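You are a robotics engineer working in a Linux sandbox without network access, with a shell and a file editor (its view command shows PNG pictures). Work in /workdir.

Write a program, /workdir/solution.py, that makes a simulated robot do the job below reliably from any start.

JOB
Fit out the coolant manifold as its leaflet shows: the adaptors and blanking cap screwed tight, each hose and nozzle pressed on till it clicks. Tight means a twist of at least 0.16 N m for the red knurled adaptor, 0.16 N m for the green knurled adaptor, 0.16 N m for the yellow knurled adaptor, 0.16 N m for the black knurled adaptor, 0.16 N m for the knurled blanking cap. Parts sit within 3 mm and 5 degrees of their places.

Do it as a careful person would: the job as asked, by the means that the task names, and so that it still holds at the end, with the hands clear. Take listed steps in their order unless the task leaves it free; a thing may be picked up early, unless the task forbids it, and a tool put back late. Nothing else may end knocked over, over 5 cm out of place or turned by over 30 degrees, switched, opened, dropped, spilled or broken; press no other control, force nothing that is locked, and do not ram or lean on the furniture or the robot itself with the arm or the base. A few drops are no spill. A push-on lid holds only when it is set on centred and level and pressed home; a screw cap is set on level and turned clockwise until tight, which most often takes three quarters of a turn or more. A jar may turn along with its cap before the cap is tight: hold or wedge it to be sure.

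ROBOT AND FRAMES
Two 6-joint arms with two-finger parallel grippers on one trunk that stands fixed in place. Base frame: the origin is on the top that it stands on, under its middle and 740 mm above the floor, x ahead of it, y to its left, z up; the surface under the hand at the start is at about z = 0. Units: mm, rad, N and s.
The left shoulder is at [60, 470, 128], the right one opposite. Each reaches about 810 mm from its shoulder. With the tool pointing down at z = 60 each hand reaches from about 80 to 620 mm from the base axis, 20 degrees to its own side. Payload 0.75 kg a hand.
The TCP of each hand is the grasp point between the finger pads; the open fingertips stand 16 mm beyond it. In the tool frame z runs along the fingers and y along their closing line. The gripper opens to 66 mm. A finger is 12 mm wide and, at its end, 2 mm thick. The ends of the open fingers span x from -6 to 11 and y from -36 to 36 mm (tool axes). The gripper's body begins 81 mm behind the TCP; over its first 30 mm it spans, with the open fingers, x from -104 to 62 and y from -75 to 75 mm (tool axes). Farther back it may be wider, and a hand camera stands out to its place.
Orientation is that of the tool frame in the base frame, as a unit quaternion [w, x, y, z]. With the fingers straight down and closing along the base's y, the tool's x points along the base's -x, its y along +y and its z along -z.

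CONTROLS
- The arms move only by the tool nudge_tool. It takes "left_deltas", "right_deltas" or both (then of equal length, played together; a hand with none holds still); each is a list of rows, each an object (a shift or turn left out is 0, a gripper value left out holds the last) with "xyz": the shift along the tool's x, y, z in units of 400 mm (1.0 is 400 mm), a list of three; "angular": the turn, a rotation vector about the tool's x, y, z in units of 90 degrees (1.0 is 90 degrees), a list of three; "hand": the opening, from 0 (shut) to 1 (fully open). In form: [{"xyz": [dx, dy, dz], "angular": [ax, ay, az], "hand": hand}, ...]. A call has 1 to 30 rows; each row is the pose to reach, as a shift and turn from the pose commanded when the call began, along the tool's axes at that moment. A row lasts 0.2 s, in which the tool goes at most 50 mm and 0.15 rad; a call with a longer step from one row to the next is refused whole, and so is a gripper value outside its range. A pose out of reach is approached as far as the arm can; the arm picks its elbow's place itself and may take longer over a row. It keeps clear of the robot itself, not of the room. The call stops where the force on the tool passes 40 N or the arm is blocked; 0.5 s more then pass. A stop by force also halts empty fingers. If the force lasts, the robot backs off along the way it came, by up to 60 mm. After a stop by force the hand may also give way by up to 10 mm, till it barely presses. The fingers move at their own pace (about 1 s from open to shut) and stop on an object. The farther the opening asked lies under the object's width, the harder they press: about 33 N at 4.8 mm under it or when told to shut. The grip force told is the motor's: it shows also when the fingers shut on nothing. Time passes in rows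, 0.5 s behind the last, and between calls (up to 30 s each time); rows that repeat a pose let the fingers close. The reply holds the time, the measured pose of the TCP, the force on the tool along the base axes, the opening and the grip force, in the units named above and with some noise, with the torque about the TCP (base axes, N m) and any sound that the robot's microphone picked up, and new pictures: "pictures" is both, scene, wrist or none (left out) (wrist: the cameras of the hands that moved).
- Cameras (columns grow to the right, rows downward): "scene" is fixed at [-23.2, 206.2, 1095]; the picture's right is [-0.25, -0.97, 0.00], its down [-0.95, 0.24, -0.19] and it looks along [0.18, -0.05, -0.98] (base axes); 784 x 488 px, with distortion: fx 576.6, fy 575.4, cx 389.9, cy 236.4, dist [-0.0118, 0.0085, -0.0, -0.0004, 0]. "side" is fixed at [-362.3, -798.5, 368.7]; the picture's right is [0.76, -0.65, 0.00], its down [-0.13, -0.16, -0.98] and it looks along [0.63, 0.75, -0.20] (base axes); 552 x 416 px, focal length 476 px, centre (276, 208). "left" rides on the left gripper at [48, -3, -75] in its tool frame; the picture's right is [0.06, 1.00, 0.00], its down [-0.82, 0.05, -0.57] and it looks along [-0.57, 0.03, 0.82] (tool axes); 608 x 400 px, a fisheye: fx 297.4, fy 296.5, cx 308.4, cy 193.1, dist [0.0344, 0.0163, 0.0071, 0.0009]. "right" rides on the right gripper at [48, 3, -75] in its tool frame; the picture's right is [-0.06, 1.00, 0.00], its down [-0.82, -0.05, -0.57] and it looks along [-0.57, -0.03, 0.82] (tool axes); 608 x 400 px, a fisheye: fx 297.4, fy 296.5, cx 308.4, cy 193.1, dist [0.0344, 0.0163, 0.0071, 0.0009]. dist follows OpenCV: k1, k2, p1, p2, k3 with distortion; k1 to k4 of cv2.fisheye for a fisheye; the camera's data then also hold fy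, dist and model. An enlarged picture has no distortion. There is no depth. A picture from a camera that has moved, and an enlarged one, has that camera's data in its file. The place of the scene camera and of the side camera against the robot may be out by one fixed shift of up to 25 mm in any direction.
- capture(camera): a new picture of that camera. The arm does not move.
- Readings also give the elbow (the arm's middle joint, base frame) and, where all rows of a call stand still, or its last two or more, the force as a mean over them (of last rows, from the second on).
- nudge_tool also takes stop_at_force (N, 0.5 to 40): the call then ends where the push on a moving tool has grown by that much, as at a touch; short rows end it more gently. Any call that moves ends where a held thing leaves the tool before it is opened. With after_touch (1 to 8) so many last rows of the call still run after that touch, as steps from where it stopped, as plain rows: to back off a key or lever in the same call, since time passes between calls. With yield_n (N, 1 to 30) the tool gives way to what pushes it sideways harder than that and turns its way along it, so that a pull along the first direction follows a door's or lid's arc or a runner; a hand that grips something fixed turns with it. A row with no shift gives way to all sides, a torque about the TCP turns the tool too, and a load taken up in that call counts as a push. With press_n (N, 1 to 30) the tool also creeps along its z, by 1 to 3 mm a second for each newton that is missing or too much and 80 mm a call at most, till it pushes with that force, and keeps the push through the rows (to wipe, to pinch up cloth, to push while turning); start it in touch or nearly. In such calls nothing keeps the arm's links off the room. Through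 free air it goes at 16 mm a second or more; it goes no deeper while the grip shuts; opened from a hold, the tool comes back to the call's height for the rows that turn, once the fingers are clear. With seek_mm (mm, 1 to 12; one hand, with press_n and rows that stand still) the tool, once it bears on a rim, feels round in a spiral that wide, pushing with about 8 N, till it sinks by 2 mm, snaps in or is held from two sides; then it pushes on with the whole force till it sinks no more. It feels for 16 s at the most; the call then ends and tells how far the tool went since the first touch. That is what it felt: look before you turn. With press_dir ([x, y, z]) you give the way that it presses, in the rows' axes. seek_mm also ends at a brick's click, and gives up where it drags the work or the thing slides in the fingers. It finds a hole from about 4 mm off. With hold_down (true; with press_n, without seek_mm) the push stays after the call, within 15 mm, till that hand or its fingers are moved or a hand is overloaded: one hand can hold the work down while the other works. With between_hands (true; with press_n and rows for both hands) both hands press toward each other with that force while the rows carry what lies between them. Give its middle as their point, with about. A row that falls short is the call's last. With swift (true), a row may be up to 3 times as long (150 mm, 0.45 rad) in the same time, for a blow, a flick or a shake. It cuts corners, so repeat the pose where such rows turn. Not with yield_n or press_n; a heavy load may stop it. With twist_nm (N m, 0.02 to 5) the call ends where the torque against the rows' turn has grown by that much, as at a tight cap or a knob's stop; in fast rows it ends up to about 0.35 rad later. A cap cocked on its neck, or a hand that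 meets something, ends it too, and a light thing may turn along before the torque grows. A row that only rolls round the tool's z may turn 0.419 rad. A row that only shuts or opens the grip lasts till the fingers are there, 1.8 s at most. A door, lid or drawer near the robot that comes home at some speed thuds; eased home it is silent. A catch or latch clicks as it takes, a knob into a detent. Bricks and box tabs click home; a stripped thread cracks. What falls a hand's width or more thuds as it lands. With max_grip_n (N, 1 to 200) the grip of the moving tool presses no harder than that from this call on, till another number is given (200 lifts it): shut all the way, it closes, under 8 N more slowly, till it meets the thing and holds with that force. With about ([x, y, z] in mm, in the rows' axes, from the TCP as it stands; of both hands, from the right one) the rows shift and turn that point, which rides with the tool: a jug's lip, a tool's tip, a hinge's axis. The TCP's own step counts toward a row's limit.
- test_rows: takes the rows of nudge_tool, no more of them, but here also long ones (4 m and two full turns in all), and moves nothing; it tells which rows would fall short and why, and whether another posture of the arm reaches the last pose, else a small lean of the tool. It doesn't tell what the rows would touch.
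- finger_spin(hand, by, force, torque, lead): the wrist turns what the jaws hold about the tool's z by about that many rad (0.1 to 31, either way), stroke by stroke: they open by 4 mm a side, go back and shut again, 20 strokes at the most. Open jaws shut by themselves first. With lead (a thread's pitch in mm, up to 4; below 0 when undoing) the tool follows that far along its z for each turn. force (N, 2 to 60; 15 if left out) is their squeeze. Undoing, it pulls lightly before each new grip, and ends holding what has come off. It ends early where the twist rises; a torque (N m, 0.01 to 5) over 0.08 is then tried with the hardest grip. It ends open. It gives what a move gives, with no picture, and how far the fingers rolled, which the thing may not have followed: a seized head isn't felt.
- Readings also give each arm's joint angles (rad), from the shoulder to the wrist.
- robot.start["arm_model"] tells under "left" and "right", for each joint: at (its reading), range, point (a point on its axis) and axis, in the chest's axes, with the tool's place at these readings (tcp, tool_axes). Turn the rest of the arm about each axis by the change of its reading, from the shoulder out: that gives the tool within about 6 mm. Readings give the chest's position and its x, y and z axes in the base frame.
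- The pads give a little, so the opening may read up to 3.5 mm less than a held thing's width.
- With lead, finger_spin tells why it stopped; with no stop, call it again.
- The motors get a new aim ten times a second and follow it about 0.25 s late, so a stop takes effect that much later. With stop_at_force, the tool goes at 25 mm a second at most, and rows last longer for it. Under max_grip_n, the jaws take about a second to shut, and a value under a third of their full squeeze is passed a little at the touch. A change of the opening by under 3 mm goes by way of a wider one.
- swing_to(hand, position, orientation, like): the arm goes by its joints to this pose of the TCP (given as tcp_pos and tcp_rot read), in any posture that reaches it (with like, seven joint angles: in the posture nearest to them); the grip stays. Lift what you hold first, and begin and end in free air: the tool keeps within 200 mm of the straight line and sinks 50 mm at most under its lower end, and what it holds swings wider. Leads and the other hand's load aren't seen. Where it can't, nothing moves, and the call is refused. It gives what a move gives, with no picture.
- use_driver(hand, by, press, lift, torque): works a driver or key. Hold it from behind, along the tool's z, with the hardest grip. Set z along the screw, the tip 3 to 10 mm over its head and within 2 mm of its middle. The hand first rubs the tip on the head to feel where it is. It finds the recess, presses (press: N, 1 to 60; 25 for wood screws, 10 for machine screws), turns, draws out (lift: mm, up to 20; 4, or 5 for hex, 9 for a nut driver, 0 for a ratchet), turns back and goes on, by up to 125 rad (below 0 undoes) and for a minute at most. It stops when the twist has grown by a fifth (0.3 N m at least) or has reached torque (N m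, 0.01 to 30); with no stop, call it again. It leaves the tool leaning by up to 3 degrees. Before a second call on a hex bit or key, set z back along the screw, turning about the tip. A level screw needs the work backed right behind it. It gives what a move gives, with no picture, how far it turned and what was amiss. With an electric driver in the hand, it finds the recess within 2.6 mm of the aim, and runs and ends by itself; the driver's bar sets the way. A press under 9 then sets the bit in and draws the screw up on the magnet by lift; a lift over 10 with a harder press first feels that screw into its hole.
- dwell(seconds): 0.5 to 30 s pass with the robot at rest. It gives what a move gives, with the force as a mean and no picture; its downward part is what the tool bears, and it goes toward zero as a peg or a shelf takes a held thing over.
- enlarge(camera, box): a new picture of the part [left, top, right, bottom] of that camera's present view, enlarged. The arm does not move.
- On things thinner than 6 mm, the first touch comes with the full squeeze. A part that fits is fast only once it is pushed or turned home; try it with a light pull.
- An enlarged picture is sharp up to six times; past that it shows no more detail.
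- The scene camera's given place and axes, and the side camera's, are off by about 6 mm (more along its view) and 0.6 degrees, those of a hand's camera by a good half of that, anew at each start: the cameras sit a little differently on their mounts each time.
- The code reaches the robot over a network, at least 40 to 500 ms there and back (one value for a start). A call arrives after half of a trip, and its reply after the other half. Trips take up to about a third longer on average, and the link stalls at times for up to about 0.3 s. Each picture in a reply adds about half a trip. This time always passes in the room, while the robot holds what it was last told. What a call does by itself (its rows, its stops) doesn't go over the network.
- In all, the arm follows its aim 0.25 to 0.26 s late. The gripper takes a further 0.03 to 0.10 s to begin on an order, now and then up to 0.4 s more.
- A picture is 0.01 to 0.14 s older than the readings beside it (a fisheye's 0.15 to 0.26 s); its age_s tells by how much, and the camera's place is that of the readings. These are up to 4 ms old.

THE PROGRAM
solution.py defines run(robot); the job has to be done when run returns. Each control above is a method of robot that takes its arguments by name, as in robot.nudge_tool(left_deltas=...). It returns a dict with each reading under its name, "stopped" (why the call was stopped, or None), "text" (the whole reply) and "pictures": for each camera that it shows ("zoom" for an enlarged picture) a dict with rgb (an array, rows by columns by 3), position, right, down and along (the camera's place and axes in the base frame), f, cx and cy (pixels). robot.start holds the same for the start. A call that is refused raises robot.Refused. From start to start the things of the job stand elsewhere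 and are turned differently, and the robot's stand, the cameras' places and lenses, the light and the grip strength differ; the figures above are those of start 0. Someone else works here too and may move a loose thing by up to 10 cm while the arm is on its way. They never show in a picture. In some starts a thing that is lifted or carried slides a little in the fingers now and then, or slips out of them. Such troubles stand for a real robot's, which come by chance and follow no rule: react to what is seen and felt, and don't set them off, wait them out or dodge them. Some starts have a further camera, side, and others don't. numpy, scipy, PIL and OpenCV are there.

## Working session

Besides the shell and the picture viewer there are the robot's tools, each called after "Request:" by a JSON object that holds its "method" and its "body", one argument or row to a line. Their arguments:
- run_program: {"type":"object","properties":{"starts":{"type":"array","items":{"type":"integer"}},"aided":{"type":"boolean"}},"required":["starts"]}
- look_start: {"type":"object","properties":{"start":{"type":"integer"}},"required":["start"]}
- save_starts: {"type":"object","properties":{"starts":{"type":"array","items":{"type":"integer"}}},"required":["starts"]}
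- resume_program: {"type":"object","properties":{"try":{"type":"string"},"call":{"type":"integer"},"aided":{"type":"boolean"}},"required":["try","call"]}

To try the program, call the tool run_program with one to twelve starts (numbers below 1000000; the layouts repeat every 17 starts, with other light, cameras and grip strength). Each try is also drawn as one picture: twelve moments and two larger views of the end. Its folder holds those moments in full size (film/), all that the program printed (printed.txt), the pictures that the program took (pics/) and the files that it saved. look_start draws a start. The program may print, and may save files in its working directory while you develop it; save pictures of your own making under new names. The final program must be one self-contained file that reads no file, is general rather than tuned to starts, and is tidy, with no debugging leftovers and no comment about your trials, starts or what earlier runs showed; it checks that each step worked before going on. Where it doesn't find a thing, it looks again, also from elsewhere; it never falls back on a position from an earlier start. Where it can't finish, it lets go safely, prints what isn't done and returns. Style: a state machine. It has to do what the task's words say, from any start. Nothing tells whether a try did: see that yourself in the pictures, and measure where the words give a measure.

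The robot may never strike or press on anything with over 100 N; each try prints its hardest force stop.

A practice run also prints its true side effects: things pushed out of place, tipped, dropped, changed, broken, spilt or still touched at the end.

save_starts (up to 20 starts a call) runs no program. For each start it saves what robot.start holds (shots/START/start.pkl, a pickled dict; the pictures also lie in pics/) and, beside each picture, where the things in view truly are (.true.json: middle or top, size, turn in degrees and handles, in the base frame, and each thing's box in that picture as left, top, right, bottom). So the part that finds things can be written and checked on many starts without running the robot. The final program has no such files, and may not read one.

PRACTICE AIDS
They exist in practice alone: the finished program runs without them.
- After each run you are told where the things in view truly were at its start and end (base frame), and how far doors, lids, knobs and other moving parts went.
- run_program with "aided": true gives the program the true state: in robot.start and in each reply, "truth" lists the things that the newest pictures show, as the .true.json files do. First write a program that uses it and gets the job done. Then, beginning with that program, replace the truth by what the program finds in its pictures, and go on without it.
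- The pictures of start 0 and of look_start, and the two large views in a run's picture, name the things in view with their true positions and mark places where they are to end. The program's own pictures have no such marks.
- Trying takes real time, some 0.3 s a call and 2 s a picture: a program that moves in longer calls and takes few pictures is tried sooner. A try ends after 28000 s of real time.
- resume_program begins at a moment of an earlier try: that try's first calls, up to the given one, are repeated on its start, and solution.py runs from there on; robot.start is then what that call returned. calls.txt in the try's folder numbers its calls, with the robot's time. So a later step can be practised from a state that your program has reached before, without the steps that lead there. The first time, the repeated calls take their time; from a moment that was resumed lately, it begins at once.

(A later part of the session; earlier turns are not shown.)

```bash
cd /workdir; sed -n 58,85p src/50_bench.py; cat src/70_job.py
```

```text
    return [seen for seen in (Sighting(picture, part.shape, pose, part) for picture in pictures) if seen]


def backing(seen):
    """How many whole views some sightings add up to, and the share of their outlines that is confirmed."""
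    weights = np.array([min(s.scale, 1.5) * len(s.points) for s in seen])
    views = sum(len(s.points) / s.whole for s in seen)
    return views, weights @ [s.support() for s in seen] / weights.sum() if seen else 0.0


def bore_shown(part, pose, pictures):
    """How strongly the pictures speak for, or against, a hole in the foot of a part with this pose."""
    return sum((seen.find_edges(1.2)[1] - 0.4) @ (np.linalg.norm(seen.points - pose.p, axis=1) < 8)
               for seen in sightings(part, pose, pictures))


def scan(part, pose, pictures, shifts):
    """The best of these shifts over the bench for a pose, with its score."""
    total, weights = np.zeros(len(shifts)), 0.3
    for seen in sightings(part, pose, pictures):
        pixels = seen.picture.project(seen.middle + shifts) - seen.picture.project(seen.middle)
        weight = min(seen.scale, 1.5) * len(seen.points) / seen.whole
        total, weights = total + weight * seen.scores(pixels, 1.5 * seen.scale), weights + weight
    return total.max() / weights, pose.shifted(shifts[total.argmax()])


def best_views(spot, pictures):
    probe = spot + grid([-8, 8], [-8, 8], [0, 10])
# ---------------------------------------------------------------- the job

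# Views of the bench for each hand's camera: x, y, z, yaw and pitch in degrees.
TOURS = {
    "left": [(230, 330, 190, 0, 0), (360, 300, 190, -30, 10), (300, 170, 190, -90, 0),
             (230, 90, 180, 0, 5), (380, 110, 170, -170, 0), (170, 170, 190, -110, 0)],
    "right": [(200, -250, 240, 0, 0), (330, -170, 210, 10, 10), (280, -130, 190, 90, 0),
              (230, -50, 180, 0, 5), (370, -110, 170, 170, 0), (170, -150, 190, 110, 0), (250, -390, 270, 0, 0)],
}
IN_FINGERS = spread((0.7, 0.3, 0.6), (0.7, 1, 0))
STROKE = 5.2
SNUG_TWIST, TIGHT_TWIST, FULL_TWIST = 0.15, 0.19, 0.32  # as read, in N m: the wrist's friction is in them
MISS_SHIFTS = [(0, 0), (0, 0), (2.2, 0), (-2.2, 0), (0, 2.2), (0, -2.2), (4, 0), (-4, 0)]
MOST_TRIES, MOST_SEARCHES, MOST_STROKES, MOST_TROUBLES = 10, 4, 12, 40

State = enum.Enum("State", "SURVEY CHOOSE REPRESS APPROACH GRASP CARRY SET_DOWN SEAT SNAP SCREW VERIFY RECOVER "
                           "FINISH DONE")


def support(picture, part):
    """How much of a part's outline should be in a picture, and the share of this that is there."""
    seen = Sighting(picture, part.shape, part.pose, part)
    return (len(seen.points) / seen.whole * min(seen.scale, 1), seen.support()) if seen else (0.0, 0.0)


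def swung(part, local, picture):
    """The pose in the tool that fits a picture best, of those that a held part can swing to between the pads."""
    tool = picture.pose @ picture.camera.local.inverse()

    def fit(pose):
        seen = Sighting(picture, part.shape, tool @ pose, part)
        return seen.find_edges(2.5)[1].mean() - 0.15 * angle(pose.axis, local.axis) if seen else 0.0

    return max((Pose(CONTACT, turn(Y * a)) @ local.shifted(-CONTACT) for a in np.arange(-80, 81, 2) * DEG), key=fit)


class Job:
    """The state machine; each state is the method of its name, which returns the next state."""

    def __init__(self, robot):
        self.link = Link(robot)
        self.bench = Bench(self.link)
        self.arm = self.part = self.pick = self.put = None
        self.parked, self.troubles, self.troubles_in_hand = set(), 0, 0
        self.clicks_before, self.last_column, self.suspects, self.unclicked = 0, 0, None, 0

    def run(self):
        state = State.SURVEY
        while state is not State.DONE:
            try:
                state = getattr(self, state.name.lower())()
            except (Trouble, ValueError) as trouble:
                print(f"{state.name.lower()}, {self.part.name if self.part else 'no part'}: {trouble}")
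                self.troubles += 1
                state = (State.DONE if state is State.FINISH else
                         State.RECOVER if self.troubles < MOST_TROUBLES else State.FINISH)
        for part in self.bench.parts.values():
            if part.status != "fitted":
                print(f"Not done: the {part.name} is {part.status}, not fitted.")
        if self.unclicked + max(self.open_joints, 0):
            print("Not done: a hose or a nozzle is in its place, but wasn't heard to click on for good.")

    # ---- what the states share

    @property
    def load(self):
        return self.part if self.part and self.part.status == "held" else None

    @property
    def clicked_on(self):
        return [part for part in self.bench.parts_that_are("fitted") if part.level]

    @property
    def open_joints(self):
        """How many of the hoses and nozzles in place have popped off their carriers again."""
        return len(self.clicked_on) - self.link.clicks + self.link.pops

    def shoot(self, camera):
        return self.link.call("capture", camera=camera)["pictures"][camera]

    def route(self, arm, goal):
        load = self.load.local.apply(self.load.shape.skin) if self.load and arm is self.arm else NO_LOAD
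        return Planner(self.bench).route(arm, arm.joints.reading, goal, arm.opening, load)

    def park(self, arm):
        if arm in self.parked:
            return
        rest, start = arm.reach(tool_down(vec(270, 450 * arm.side, 300), 0)), arm.joints.reading
        blind = [arm.raised(start, max(300 - arm.tool.pose.p[2], 0)), rest]
        arm.travel(self.bench.manifold and self.route(arm, rest) or blind)
        self.parked.add(arm)

    def go(self, arm, tool):
        """Bring one hand to a pose through free air, with the other one parked."""
        for other in self.bench.arms:
            if other is not arm:
                self.park(other)
        self.arm, goal = arm, arm.reach(tool)
        route = self.route(arm, goal)
        if route is None:
            self.park(arm)
            route = self.route(arm, goal)
        if route is None:
            raise Trouble("there is no clear way")
        self.parked.discard(arm)
        arm.travel(route)

    def look(self):
        picture = self.arm.picture(self.shoot(self.arm.name))
        self.bench.absorb(picture)
        return picture

    def look_at_load(self):
        """Find the part in the fingers, where it may have slid or swung."""
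        arm, part = self.arm, self.part
        if arm.opening < 6:
            raise Trouble("it has left the fingers")
        slide = np.r_[arm.tool.pose.R[2] * (X + Z), 0, 0, 0]
        swing = 1.5 * DEG * np.r_[np.cross(Y, part.local.p - CONTACT), Y]
        for doubt in (1, 5):
            before = part.local
            self.bench.estimate.loosen(part.block, doubt * np.array([slide, swing]))
            self.bench.estimate.loosen(part.block, doubt * spread(0.1, (0.3, 0.3, 0)))
            picture = self.look()
            if support(picture, part)[1] > 0.45:
                return
            part.place(swung(part, before, picture), IN_FINGERS, arm.tool)
        raise Trouble("it can't be made out in the fingers")

    def check_hold(self):
        self.look_at_load()
        if angle(self.part.local.axis, self.put.local.axis) > 15 * DEG:
            raise Trouble("it has swung in the fingers")

    def scene_shots(self):
        """The scene camera's picture, and enlargements that cover the work area."""
        shot = self.shoot("scene")
        corners = Lens(shot).project(camera_pose(shot).local(grid((30, 600), (-480, 450), [0])))
        size = np.array(shot["rgb"].shape[1::-1])
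        tile = size * 3 // 8
        low = np.clip(corners.min(0), 0, size - tile)
        high = np.clip(corners.max(0) - tile, low, size - tile)
        counts = np.ceil((high - low) / (tile - 6)).astype(int) + 1
        origins = grid(*map(np.linspace, low, high, counts)).astype(int)
        boxes = np.hstack([origins, origins + tile]).tolist()
        return [shot] + [self.link.call("enlarge", camera="scene", box=box)["pictures"]["zoom"] for box in boxes]

    def tour(self, arm, extra_yaw):
        """Pictures from all over one arm's side of the bench; a view that is in the way is taken from higher up."""
        pictures = []
        self.arm = arm
        arm.grip(FULL_OPENING)
        for *place, yaw, pitch in TOURS[arm.name]:
            planner = Planner(self.bench)
            for rise in (0, 50, 100):
                tool = tool_down(vec(*place) + Z * rise, yaw * DEG + extra_yaw, pitch * DEG)
                reading = arm.solve(tool, 0.05)
                if reading is not None and planner.clearance(arm, reading, FULL_OPENING)[0] > 22:
                    self.go(arm, tool)
                    pictures.append(self.look())
                    break
        return pictures

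    def release(self, rise):
        """Let go of the part and draw the hand up off it."""
        self.arm.grip(loose_opening(self.part))
        self.arm.lift(max(rise, self.bench.top(self.part) + 34 - self.arm.tool.pose.p[2]))

    # ---- the states

    def survey(self):
        """Look over the whole bench, calibrate on what is seen, and find every part that isn't fitted."""
        bench = self.bench
        for arm in bench.arms:
            self.park(arm)
        top = bench.scene_picture(self.scene_shots())
        if not bench.manifold:
            bench.find_fixtures([top])
            bench.absorb(top)
            bench.find_parts([top], (RED, GREEN, ORANGE))
        bench.absorb(top)
        extra_yaw = 0.6 * max((part.searches % 3 for part in bench.parts_that_are("lost")), default=0)
        pictures = [top] + [picture for arm in bench.arms for picture in self.tour(arm, extra_yaw * arm.side)]
        bench.refit(pictures)
        bench.find_fixtures(pictures)
        for part in bench.parts_that_are("loose"):
            part.status = "lost"
        for part in self.clicked_on:
            views, share = backing(sightings(part, part.pose, pictures))
            if views > 0.6 and share < 0.3 or not bench.is_due(part):
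                part.status = "lost"
        bench.find_parts(pictures)
        bench.refit(pictures)
        bench.reverse_cap(pictures)
        for part in bench.parts_that_are("lost"):
            part.searches += 1
        return State.CHOOSE

    def choose(self):
        """Take the leaflet's steps in order, the lowest part first, and clear away what is in the way."""
        bench, planner = self.bench, Planner(self.bench)
        self.part, self.troubles_in_hand = None, 0
        if any(part.searches < MOST_SEARCHES for part in bench.parts_that_are("lost")):
            return State.SURVEY
        if self.open_joints > 0 and self.suspects != []:
            return State.REPRESS
        self.unclicked += max(self.open_joints, 0)
        self.link.pops -= self.open_joints
        self.suspects = None
        movable = [part for part in bench.parts_that_are("loose", "seated") if part.tries < MOST_TRIES]
        due = [part for part in movable if bench.is_due(part)]
        if not due:
            return State.FINISH
        part = min(due, key=lambda part: (part.level, part.tries // 4, bench.seat_pose(part).p[2] // 8,
                                          part.shape.height * (part.level == 1), planner.fitter(part).name))
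        if part.status == "seated":
            part.tries += 1
            self.part, self.pick = part, planner.regrip(part) if part.level else None
            self.put = self.pick
            return State.APPROACH if self.pick else State.CHOOSE if part.level else State.SCREW
        others = sorted((other for other in movable if other is not part and other.status == "loose"),
                        key=lambda other: np.linalg.norm(other.middle - part.middle))
        early = [other for other in others if other.tries < 2 and planner.gets_hemmed_in(other)]
        in_the_way = planner.in_the_way(part) if part.level == 0 else []
        neighbours = [other for other in others if other.tries < 2 and np.linalg.norm(other.middle - part.middle) < 90]
        for candidate in early + ([other for other in others if other in in_the_way] if in_the_way
                                  else [part] + neighbours):
            self.pick, self.put = planner.plan(candidate, aside=candidate is not part)
            if self.pick:
                self.part = candidate
                candidate.tries += 1
                return State.APPROACH
        part.tries += 1
        return State.CHOOSE

    def repress(self):
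        """Something has popped off: press the parts of the stack last worked on, and then those next to it."""
        if self.suspects is None:
            near = sorted((part for part in self.clicked_on if abs(part.column - self.last_column) <= 1),
                          key=lambda part: (part.column != self.last_column, -part.level))
            own_hose = [part for part in near if part.column == self.last_column and part.level == 1]
            self.suspects = own_hose * 2 * (self.open_joints == 1) + near + own_hose * 3
        part = self.suspects.pop(0)
        self.pick = self.put = Planner(self.bench).regrip(part) if part.status == "fitted" else None
        if not self.pick:
            return State.CHOOSE
        self.part = part
        return State.APPROACH

    def approach(self):
        """Come down over the part, looking on the way whether everything is still where it was."""
        arm, part, pick = self.pick.arm, self.part, self.pick
        self.go(arm, pick.start)
        arm.grip(pick.opening)
        for near in (False, True):
            tool = tool_for(pick.tool, pick.local, part.pose)
            arm.settle(arm.above(tool, 18) if near else tool.shifted(Z * pick.rise), 1.5)
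            self.bench.estimate.loosen(part.block, spread((1, 1, 0), 0))
            picture = self.look()
            for other in [part] + [other for other in self.bench.parts_that_are("loose") if other.alarms < 2]:
                visible, share = support(picture, other)
                if visible > 0.2 and share < 0.3 if other is part else visible > 0.7 and share < 0.25:
                    other.alarms += 1
                    raise Trouble(f"the {other.name} isn't where it was")
            if part.shape.foot_rings and self.bench.reverse_cap([picture]):
                return State.CHOOSE
        return State.GRASP

    def grasp(self):
        arm, part, pick = self.arm, self.part, self.pick
        tool = tool_for(pick.tool, pick.local, part.pose)
        if all(arm.lower(tool) > 3 for _ in range(2)):
            raise Trouble("the fingers met something")
        arm.settle(tool, 0.7)
        arm.grip(0)
        if not pick.hold.width - 6 < arm.opening < 2 * part.shape.radius + 3:
            raise Trouble("the fingers didn't close on it")
        self.clicks_before = self.link.clicks
        if part.status != "loose":
            return State.SNAP
        local = arm.tool.pose.inverse() @ part.pose
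        lean = np.arctan2(local.axis[0], local.axis[2])
        part.place(Pose(local.p * (X + Z), turn(Y * lean)), IN_FINGERS, arm.tool)
        part.status, part.turned, part.searches = "held", 0.0, 0
        arm.lift(pick.rise)
        self.look_at_load()
        return State.CARRY

    def carry(self):
        """Take the part to its carrier if this grip allows that, else to an open place or back where it was."""
        arm, part, planner = self.arm, self.part, Planner(self.bench)
        self.put = (self.troubles_in_hand == 0 and self.put.onto_carrier and planner.fit(arm, part, part.local)
                    or planner.set_down(arm, part, part.local) or (self.pick if self.put.onto_carrier else self.put))
        self.go(arm, self.put.start)
        self.check_hold()
        return State.SEAT if self.put.onto_carrier else State.SET_DOWN

    def set_down(self):
        arm, part, put = self.arm, self.part, self.put
        tool = tool_for(put.tool, part.local, put.target)
        arm.settle(arm.above(tool, 14), 4)
        arm.lower(tool.shifted(-Z * 6), unsteered=np.inf)
        foot = part.pose.p * (X + Y)
        upright = Pose(foot + Z * self.bench.floor(foot))
        self.bench.set_down(part, upright if angle(part.pose.axis, Z) < 45 * DEG else part.pose, 4)
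        self.release(put.rise)
        if support(self.look(), part)[1] < 0.4:
            raise Trouble("it didn't stay where it was set down")
        return State.CHOOSE

    def seat(self):
        """Lower the part over its carrier; if it stays up on the rim, lift it, look again and aim beside."""
        arm, part, put = self.arm, self.part, self.put

        def tool(height, shift=(0, 0)):
            seat = Pose(self.bench.seat_pose(part).p)
            sideways = np.cross(Z, put.tool.R[:, 1]) * shift[0] + put.tool.R[:, 1] * shift[1]
            return tool_for(put.tool, part.local, seat).shifted(Z * height + sideways)

        def lower(shift):
            return arm.lower(tool(-4, shift), part.local.p, unsteered=part.overlap + 4) - 4

        self.last_column = part.column
        arm.settle(tool(put.rise), 3)
        for shift in MISS_SHIFTS:
            arm.settle(arm.above(tool(0), part.overlap + 14), 2)
            self.check_hold()
            arm.settle(arm.above(tool(0, shift), part.overlap + 12), 0.6, part.local.p)
            if lower(shift) < 0.6 * part.overlap or self.link.clicks > self.clicks_before:
                break
            low = arm.tool.pose.p[2]
            arm.lift(27)
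            if part.level == 0 and arm.tool.pose.p[2] < low + 13:  # the thread holds it already
                lower(shift)
                break
        else:
            raise Trouble("it won't go over its carrier")
        if part.level:
            return State.SNAP
        self.bench.set_on(part)
        self.release(put.rise)
        return State.VERIFY

    def snap(self):
        """Press the part down till it clicks."""
        arm, part = self.arm, self.part
        for force in (8, 12, 17):
            if self.link.clicks == self.clicks_before:
                arm.nudge([{}] * 10, press_n=force, press_dir=(arm.tool.pose.R.T @ -Z).tolist())
        if self.load and self.link.clicks == self.clicks_before:
            arm.lift(45)
            raise Trouble("it didn't click on")
        arm.relax()
        self.bench.fit_on(part)
        self.release(self.put.rise)
        return State.VERIFY

    def screw(self):
        """Run the part down its thread in quick strokes, and tighten it in slow ones."""
        part, arm = self.part, Planner(self.bench).fitter(self.part)
        port = self.bench.carrier(part)

        def tool(height):
            pose = tool_down(port.pose.apply(Z * (PORT.height - part.overlap + height)), 0)
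            roll = arm.joints.inverse(pose)[5] - arm.joints.offsets[5]
            return pose @ Pose(np.zeros(3), turn(Z * (-STROKE / 2 - roll)))

        self.go(arm, tool(68))
        arm.grip(loose_opening(part) + 4)
        arm.settle(tool(68), 1.5)
        self.look()
        snug, twists = False, []
        for _ in range(MOST_STROKES):
            arm.settle(tool(18 - THREAD_LENGTH * min(part.turned / THREAD_TURN, 1)), 0.9)
            arm.grip(0)
            if not 20 < arm.opening < 29:
                raise Trouble("the fingers didn't close on it")
            before, free_turn = arm.joints.reading[5], THREAD_TURN - 0.6 - part.turned
            try:
                if snug or free_turn < 0.5:
                    twists.append(self.tighten())
                    snug = twists[-1] > SNUG_TWIST
                else:
                    snug = self.run_down(min(free_turn, STROKE))
            finally:
                part.turned += arm.joints.reading[5] - before
            if twists and max(twists) > TIGHT_TWIST + 0.1 / len(twists) and part.turned > 0.85 * THREAD_TURN:
                self.bench.fit_on(part)
                self.release(48)
                return State.VERIFY
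            arm.grip(loose_opening(part))
            arm.roll(before - arm.joints.reading[5])
        raise Trouble("it doesn't get tight")

    def run_down(self, by):
        """One quick stroke, the first with a light push; True if the twist stopped it."""
        push = {"press_n": 3} if self.part.turned < 1 else {}
        stopped = self.arm.roll(by, twist_nm=SNUG_TWIST, **push)["stopped"]
        if stopped and "torque" not in stopped:
            raise Trouble(stopped)
        if stopped or push:
            self.arm.relax()
        return bool(stopped)

    def tighten(self):
        """One stroke in small steps, as a stop on torque would spring back; returns the twist that it reached."""
        arm, twists, held = self.arm, np.zeros(1), 0.0
        start = arm.tool.pose.p
        while (held < FULL_TWIST and (twists > SNUG_TWIST).sum() < 7 and arm.joints.reading[5] < STROKE / 2
               and np.linalg.norm(arm.tool.pose.p - start) < 5):
            twists = np.append(twists, arm.twist(0.1 if twists.max() > SNUG_TWIST else 0.2))
            held = np.sort(twists)[-2]
        return held

    def verify(self):
        """See the part stand on its carrier, with the hand off it."""
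        part = self.part
        visible, share = support(self.look(), part)
        if visible > 0.2 and share < 0.35:
            part.status = "lost"
            raise Trouble("it isn't on its carrier")
        return State.SCREW if part.status == "seated" else State.CHOOSE

    def recover(self):
        """Set a held part down; otherwise free the hand and look over the bench again."""
        arm, part = self.arm, self.part
        if arm and arm not in self.parked:
            if self.load and arm.opening > 6 and self.troubles_in_hand < 3:
                self.troubles_in_hand += 1
                arm.lift(20)
                return State.CARRY
            self.let_go()
            arm.lift(70)
        if part and part.status != "fitted":
            part.place(part.pose, spread(3, 2))
            part.status = "lost"
        self.part = None
        return State.SURVEY

    def let_go(self):
        """Open the fingers, after lowering what they hold onto whatever is beneath it."""
        arm = self.arm
        if self.load and arm.opening > 6:
            arm.lower(arm.tool.pose.shifted(-Z * (self.load.pose.apply(self.load.shape.skin)[:, 2].min() + 3)))
        if arm.opening < 34:
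            arm.grip(40)

    def finish(self):
        if self.arm and self.arm not in self.parked:
            self.let_go()
            self.arm.lift(40)
        for arm in self.bench.arms:
            self.park(arm)
        return State.DONE


def run(robot):
    Job(robot).run()
```

```bash
cd /workdir; cat dev/t3.py; echo ------; cat dev/t4.py; echo ------; cat dev/rep.py; echo -----; cat dev/prof.py; ls -la /tmp/b81.gz; cat dev/offall.sh; cat dev/off.py
```

```text
import sys; sys.path.insert(0,'/workdir/dev')
from rep import *
import spy
b,pics=first_survey('040_start81'); print(len(pics))
spy.dump((b,pics),'/tmp/b81.gz')
part=b.parts['needle nozzle']; print(part.middle,angle(part.pose.axis,Z)/DEG,part.match.support,part.match.views,part.match.evidence)
------
import sys; sys.path.insert(0,'/workdir/dev')
from rep import *
import spy
b,pics=spy.load('/tmp/b81.gz'); part=b.parts['needle nozzle']; found=part.pose; part.status='lost'
for p in pics: p.put_in_view(b.things())
sp=b.spots(BLACK,pics); print(sp)
spot=sp[0]; views=best_views(spot,pics); print([pics.index(v) for v in views])
res=[]
for yaw in range(0,360,15):
    ax=heading(yaw*DEG)*np.sin(104*DEG)+Z*np.cos(104*DEG)
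    body=found.apply(Z*10); pose=Pose(vec(*(body-ax*10)[:2],part.shape.depth(ax)),align(Z,ax))
    m=Match(part,pose,views,spread((6,6,4),12)); res.append(m)
    print(yaw,m.pose.apply(part.shape.middle),'%.0f'%(angle(m.pose.axis,Z)/DEG),'%.0f'%(np.arctan2(m.pose.axis[1],m.pose.axis[0])/DEG),'s%.2f v%.1f e%.2f'%(m.support,m.views,m.evidence))
m=b.match(part,spot,views,True); print(m.pose.apply(part.shape.middle),angle(m.pose.axis,Z)/DEG,m.support,m.evidence)
best=max(res,key=lambda m:m.evidence); b.set_down(part,best.pose,2)
ims=[]
for v in views[:6]:
    u=v.project(part.middle).astype(int); im=draw(v,b.things(),4); im=np.pad(im,((200,200),(200,200),(0,0))); ims.append(im[u[1]*4:u[1]*4+400,u[0]*4:u[0]*4+400])
ims+=[0*ims[0]]*(6-len(ims))
cv2.imwrite('/workdir/v/a.png',np.vstack([np.hstack(ims[:3]),np.hstack(ims[3:])]))
------
# replays a survey from a run's pics: rep.py RUN first last [made...]
import sys,glob,json,os; sys.path.insert(0,'/workdir/dev')
from off import *
def shot(path):
    d=json.load(open(path[:-4]+'.json')); d={k:(np.array(v) if isinstance(v,list) else v) for k,v in d.items()}
    d['rgb']=cv2.imread(path)[...,::-1].copy(); return d
def shots(run,a,b):
    fs=sorted(glob.glob(f'/workdir/runs/{run}/pics/*.png'),key=lambda f:int(os.path.basename(f).split('_')[0]))
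    return [(os.path.basename(f)[:-4].split('_')[1],shot(f)) for f in fs if a<=int(os.path.basename(f).split('_')[0])<=b]
class L: pass
def bench(sh):
    l=L(); l.start={'pictures':{}}
    for n,side in(('left',1),('right',-1)):
        s=next(s for k,s in sh if k==n); l.start['pictures'][n]=s
        # nominal mount
        Rm=np.array([[.06*side,1,0],[-.82,.05*side,-.57],[-.57,.03*side,.82]]).T
        j=Joints(Estimate(),vec(60,470*side,128.2)); q=j.inverse(camera_pose(s)@MOUNT[n].inverse())
        l.start[n+'_joint angles']=np.insert(q*vec(-side,1,1,-side,1,-side),2,0); l.start[n+'_tcp_pos']=j.forward(q).p; l.start[n+'_opening']=66.0
    return Bench(l)
_b=pickle.load(open('/workdir/shots/0/start.pkl','rb')) if os.path.exists('/workdir/shots/0/start.pkl') else None
l=L(); l.start=_b; MOUNT={a.name:a.mount for a in Bench(l).arms}
def show(b,tag=''):
    print(tag,*[f"{a.name} off{a.joints.offsets/DEG} cam{b.estimate.x[a.camera.block]/spread(1,1)}" for a in b.arms],'scene',b.estimate.x[b.scene_camera.block]/spread(1,1),'mf',b.manifold.pose.p,flush=True)
def sups(b,pic):
    out=[]
    for t in b.things()+([pic.arm.fingers] if pic.arm else []):
        if t.shape.colour:
            pose=pic.pose@pic.camera.local.inverse()@t.local if pic.arm and t is pic.arm.fingers else t.pose
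            s=Sighting(pic,t.shape,pose,t)
            if s and len(s.points)>.3*s.whole: out.append((getattr(t,'name',type(t.shape).__name__[:3])[:6],round(float(s.support()),1)))
    return ' '.join(f'{a}:{c}' for a,c in out)
def first_survey(run,find=True):
    """replays the first survey of a run; returns bench and pictures"""
    sh=shots(run,0,70); k=[i for i,(kind,_) in enumerate(sh) if kind=='scene'][1]
    b=bench(sh); rest=sh[k:]
    for a in b.arms: a.joints.reading=a.joints.inverse(tool_down(vec(270,450*a.side,300),0))
    n=next(i for i,(kind,_) in enumerate(rest) if kind=='left')
    top=b.scene_picture([s for _,s in rest[:n]]); b.find_fixtures([top]); b.absorb(top)
    b.find_parts([top],(RED,GREEN,ORANGE)); b.absorb(top); pics=[top]
    want={'left':[t for t in TOURS['left']],'right':[t for t in TOURS['right']]}
    for kind,s in rest[n:]:
        if kind not in want: break
        a=b.arms[kind=='right']; p=a.picture(s); t=a.joints.forward(a.joints.reading).p
        hit=[w for w in want[kind] if np.linalg.norm(t[:2]-w[:2])<35 and t[2]>w[2]-30]
        if not hit: break
        want[kind].remove(hit[0]); b.absorb(p); pics.append(p)
    b.refit(pics); b.find_fixtures(pics)
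    for p in b.parts.values(): p.status='lost'
    if find: b.find_parts(pics); b.refit(pics); b.reverse_cap(pics)
    return b,pics
-----
import sys,glob,re; sys.path.insert(0,'/workdir/dev')
from relook import *
name=sys.argv[1]; data=[]
for run in sorted(glob.glob('/workdir/runs/040_start*')+glob.glob('/workdir/runs/033_start*')):
    L=open(run+'/log.txt').read()
    if '040_start81' in run and 'needle' in name: continue
    for seg in re.findall(r'plan '+name+r'.*?(?:\] SNAP|\] SET_DOWN|TROUBLE)',L,re.S):
        ns=re.findall(r'\[(\d+) \d+\]   look',seg)
        for n,kind in zip(ns[1:3],('near','held')):
            try: job,truth,pic=relook(f'{run}/look{int(n):04d}.gz')
            except FileNotFoundError: continue
            part=job.part; pic.arm.recall(pic); pic.pose=pic.camera.pose; pic.put_in_view(job.bench.things())
            data.append((kind,part,part.pose,pic))
print(len(data))
def score(shape):
    out={'near':[],'held':[]}
    for kind,part,pose,pic in data:
        part.shape=shape; m=Match(part,pose,[pic],spread(1.0,1.0) if kind=='held' else spread((2,2,.7),.7))
        s=Sighting(pic,shape,m.pose,part)
        if s: o,w=s.find_edges(1.2); out[kind].append((w.mean(),np.sqrt((w*(o/s.scale)**2).sum()/w.sum()),(w*o/s.scale).sum()/w.sum(),np.linalg.norm(m.pose.p-pose.p),angle(m.pose.axis,pose.axis)/DEG))
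    return ' '.join(f'{k} {np.mean(v,0).round(3).tolist()}' for k,v in out.items())
def value(shape):
    t=[]
    for kind,part,pose,pic in data:
        part.shape=shape; m=Match(part,pose,[pic],spread(1.0,1.0) if kind=='held' else spread((2,2,.7),.7))
        s=Sighting(pic,shape,m.pose,part)
        if s: o,w=s.find_edges(1.5); t.append((w*np.exp(-.5*(o/s.scale/.3)**2)).mean())
    return np.mean(t)
if sys.argv[2]=='opt':
    f=eval(sys.argv[3]); x=np.array(eval(sys.argv[4]),float); st=np.array(eval(sys.argv[5]),float); best=value(f(*x)); print(x.tolist(),best,score(f(*x)))
    for rnd in range(3):
        for k in range(len(x)):
            for sg in (1,-1):
                moved=False
                while True:
                    y=x.copy(); y[k]+=sg*st[k]; v=value(f(*y))
                    if v<=best: break
                    x,best,moved=y,v,True
                if moved: break
        print(x.round(2).tolist(),round(best,3),flush=True); st*=.6
    print(score(f(*x))); sys.exit()
for spec in sys.argv[2:]:
    print(spec,'\n    ',score(eval(spec)),flush=True)
-rw-r--r-- 1 agent agent 25215663 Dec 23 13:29 /tmp/b81.gz
cd /workdir; dev/build.sh; export OMP_NUM_THREADS=1 OPENBLAS_NUM_THREADS=1; (python3 dev/off.py 17 18 19 20 21 22 23 24 25 > /tmp/a.txt 2>&1 &  python3 dev/off.py 26 27 28 29 30 31 32 33 > /tmp/b.txt 2>&1; wait); cat /tmp/a.txt /tmp/b.txt
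import sys,glob,pickle,time; sys.path.insert(0,'/workdir/dev')
from sol import *
from mont import mont
np.set_printoptions(precision=1,suppress=True,linewidth=170)
def tname(n): return n.replace('knurled ','')
_assign=Bench.assign
def _assign2(b,options):
    ch=_assign(b,options)
    for m in ch: m.part.match=m
    return ch
if not hasattr(Bench,'hooked'): Bench.assign=_assign2; Bench.hooked=True
def draw(pic,things,zoom=1,path=None):
    im=(cv2.cvtColor(pic.lab,cv2.COLOR_LAB2BGR)*255).clip(0,255).astype(np.uint8); im=cv2.resize(im,None,fx=zoom,fy=zoom,interpolation=cv2.INTER_CUBIC)
    pic.put_in_view(things)
    for t in [t for t in things if t.shape.colour]:
        if t.parent is not None and pic.arm and t.parent is pic.arm.tool: pose=pic.pose@pic.camera.local.inverse()@t.local
        else: pose=t.pose
        s=Sighting(pic,t.shape,pose,t)
        if s:
            for u,w in zip(s.pixels,s.find_edges(1.2)[1]): cv2.circle(im,tuple(np.round(((u+.5)*zoom-.5)*16).astype(int)),12,(255,0,255) if w<.5 else (255,255,0),-1,cv2.LINE_AA,4)
    if path: cv2.imwrite(path,im)
    return im
class Fake: pass
def load(s):
    st,rec=pickle.load(open(glob.glob(f'/workdir/runs/00[89]_start{s}')[0]+'/rec.pkl','rb'))
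    r=Fake(); r.start=st; truth={}
    for t in st['truth']+[t for _,_,rep in rec for t in rep.get('truth',[])]: truth[tname(t['name'])]=t
    return r,rec,truth
def similarity(b,truth):
    K=b.parts_that_are('loose'); P=np.array([p.middle for p in K]); T=np.array([truth[p.name]['centre'] for p in K]); w=np.linalg.norm(P-T-np.median(P-T,0),axis=1)<8
    A_=np.c_[T[:,0]+1j*T[:,1],np.ones(len(T))]; c=np.linalg.lstsq(A_[w],(P[:,0]+1j*P[:,1])[w],rcond=None)[0]
    def f(t): u=c[0]*(t[0]+1j*t[1])+c[1]; return vec(u.real,u.imag,t[2])
    return f,c
def report(b,truth,tag=''):
    out=[]; f,c=similarity(b,truth); E=[]
    for n,p in b.parts.items():
        if p.status=='lost': out.append(f'{n}:LOST'); continue
        t=truth[n]; e=p.middle-f(t['centre']); ti=angle(p.pose.axis,Z)/DEG; E.append(e)
        bad=np.linalg.norm(e)>2 or abs(ti-t['tilt'])>5
        if bad or p.match.support<.6: out.append(f'{n}:{"BAD" if bad else ""}{e}t{ti:.0f}/{t["tilt"]} s{p.match.support:.2f} v{p.match.views:.1f}')
    print(tag,'scale %.3f yaw %.1f'%(abs(c[0]),np.angle(c[0])/DEG),'mad',np.median(np.abs(E),0),'; '.join(out),flush=True)
def survey(s,log=False):
    r,rec,truth=load(s); b=Bench(r); t0=time.time()
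    for a in b.arms: a.joints.reading=a.joints.inverse(tool_down(vec(270,450*a.side,300),0))
    top=b.scene_picture([c for k,c,_ in rec if k in('scene','tile')])
    b.find_fixtures([top]); b.absorb(top)
    b.find_parts([top],(RED,GREEN,ORANGE)); b.absorb(top)
    if log: report(b,truth,'scene %.0f'%(time.time()-t0))
    pics=[top]
    for k,c,rep in rec:
        if k in('left','right'):
            a=b.arms[k=='right']; a.read(rep); p=a.picture(c); b.absorb(p); pics.append(p)
    def again(): b.refit(pics)
    again()
    if log: report(b,truth,'calib %.0f'%(time.time()-t0))
    for p in b.parts.values(): p.status='lost'
    b.find_parts(pics)
    if log: report(b,truth,'found %.0f'%(time.time()-t0))
    again()
    report(b,truth,f'{s} fx{len(b.solids())} %.0fs'%(time.time()-t0))
    return b,pics,truth
if __name__=='__main__':
    for s in map(int,sys.argv[1:]):
        b,pics,truth=survey(s,len(sys.argv)==2)
        if len(sys.argv)==2:
            draw(pics[0],b.things(),1,'/workdir/v/top.png')
            mont([draw(p,b.things()+[p.arm.fingers],1.3) for p in pics[1:][1::2]],'/workdir/v/a.png',2)
            for a in b.arms: print(a.joints.offsets/DEG,b.estimate.x[a.camera.block]/spread(1,1))
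```

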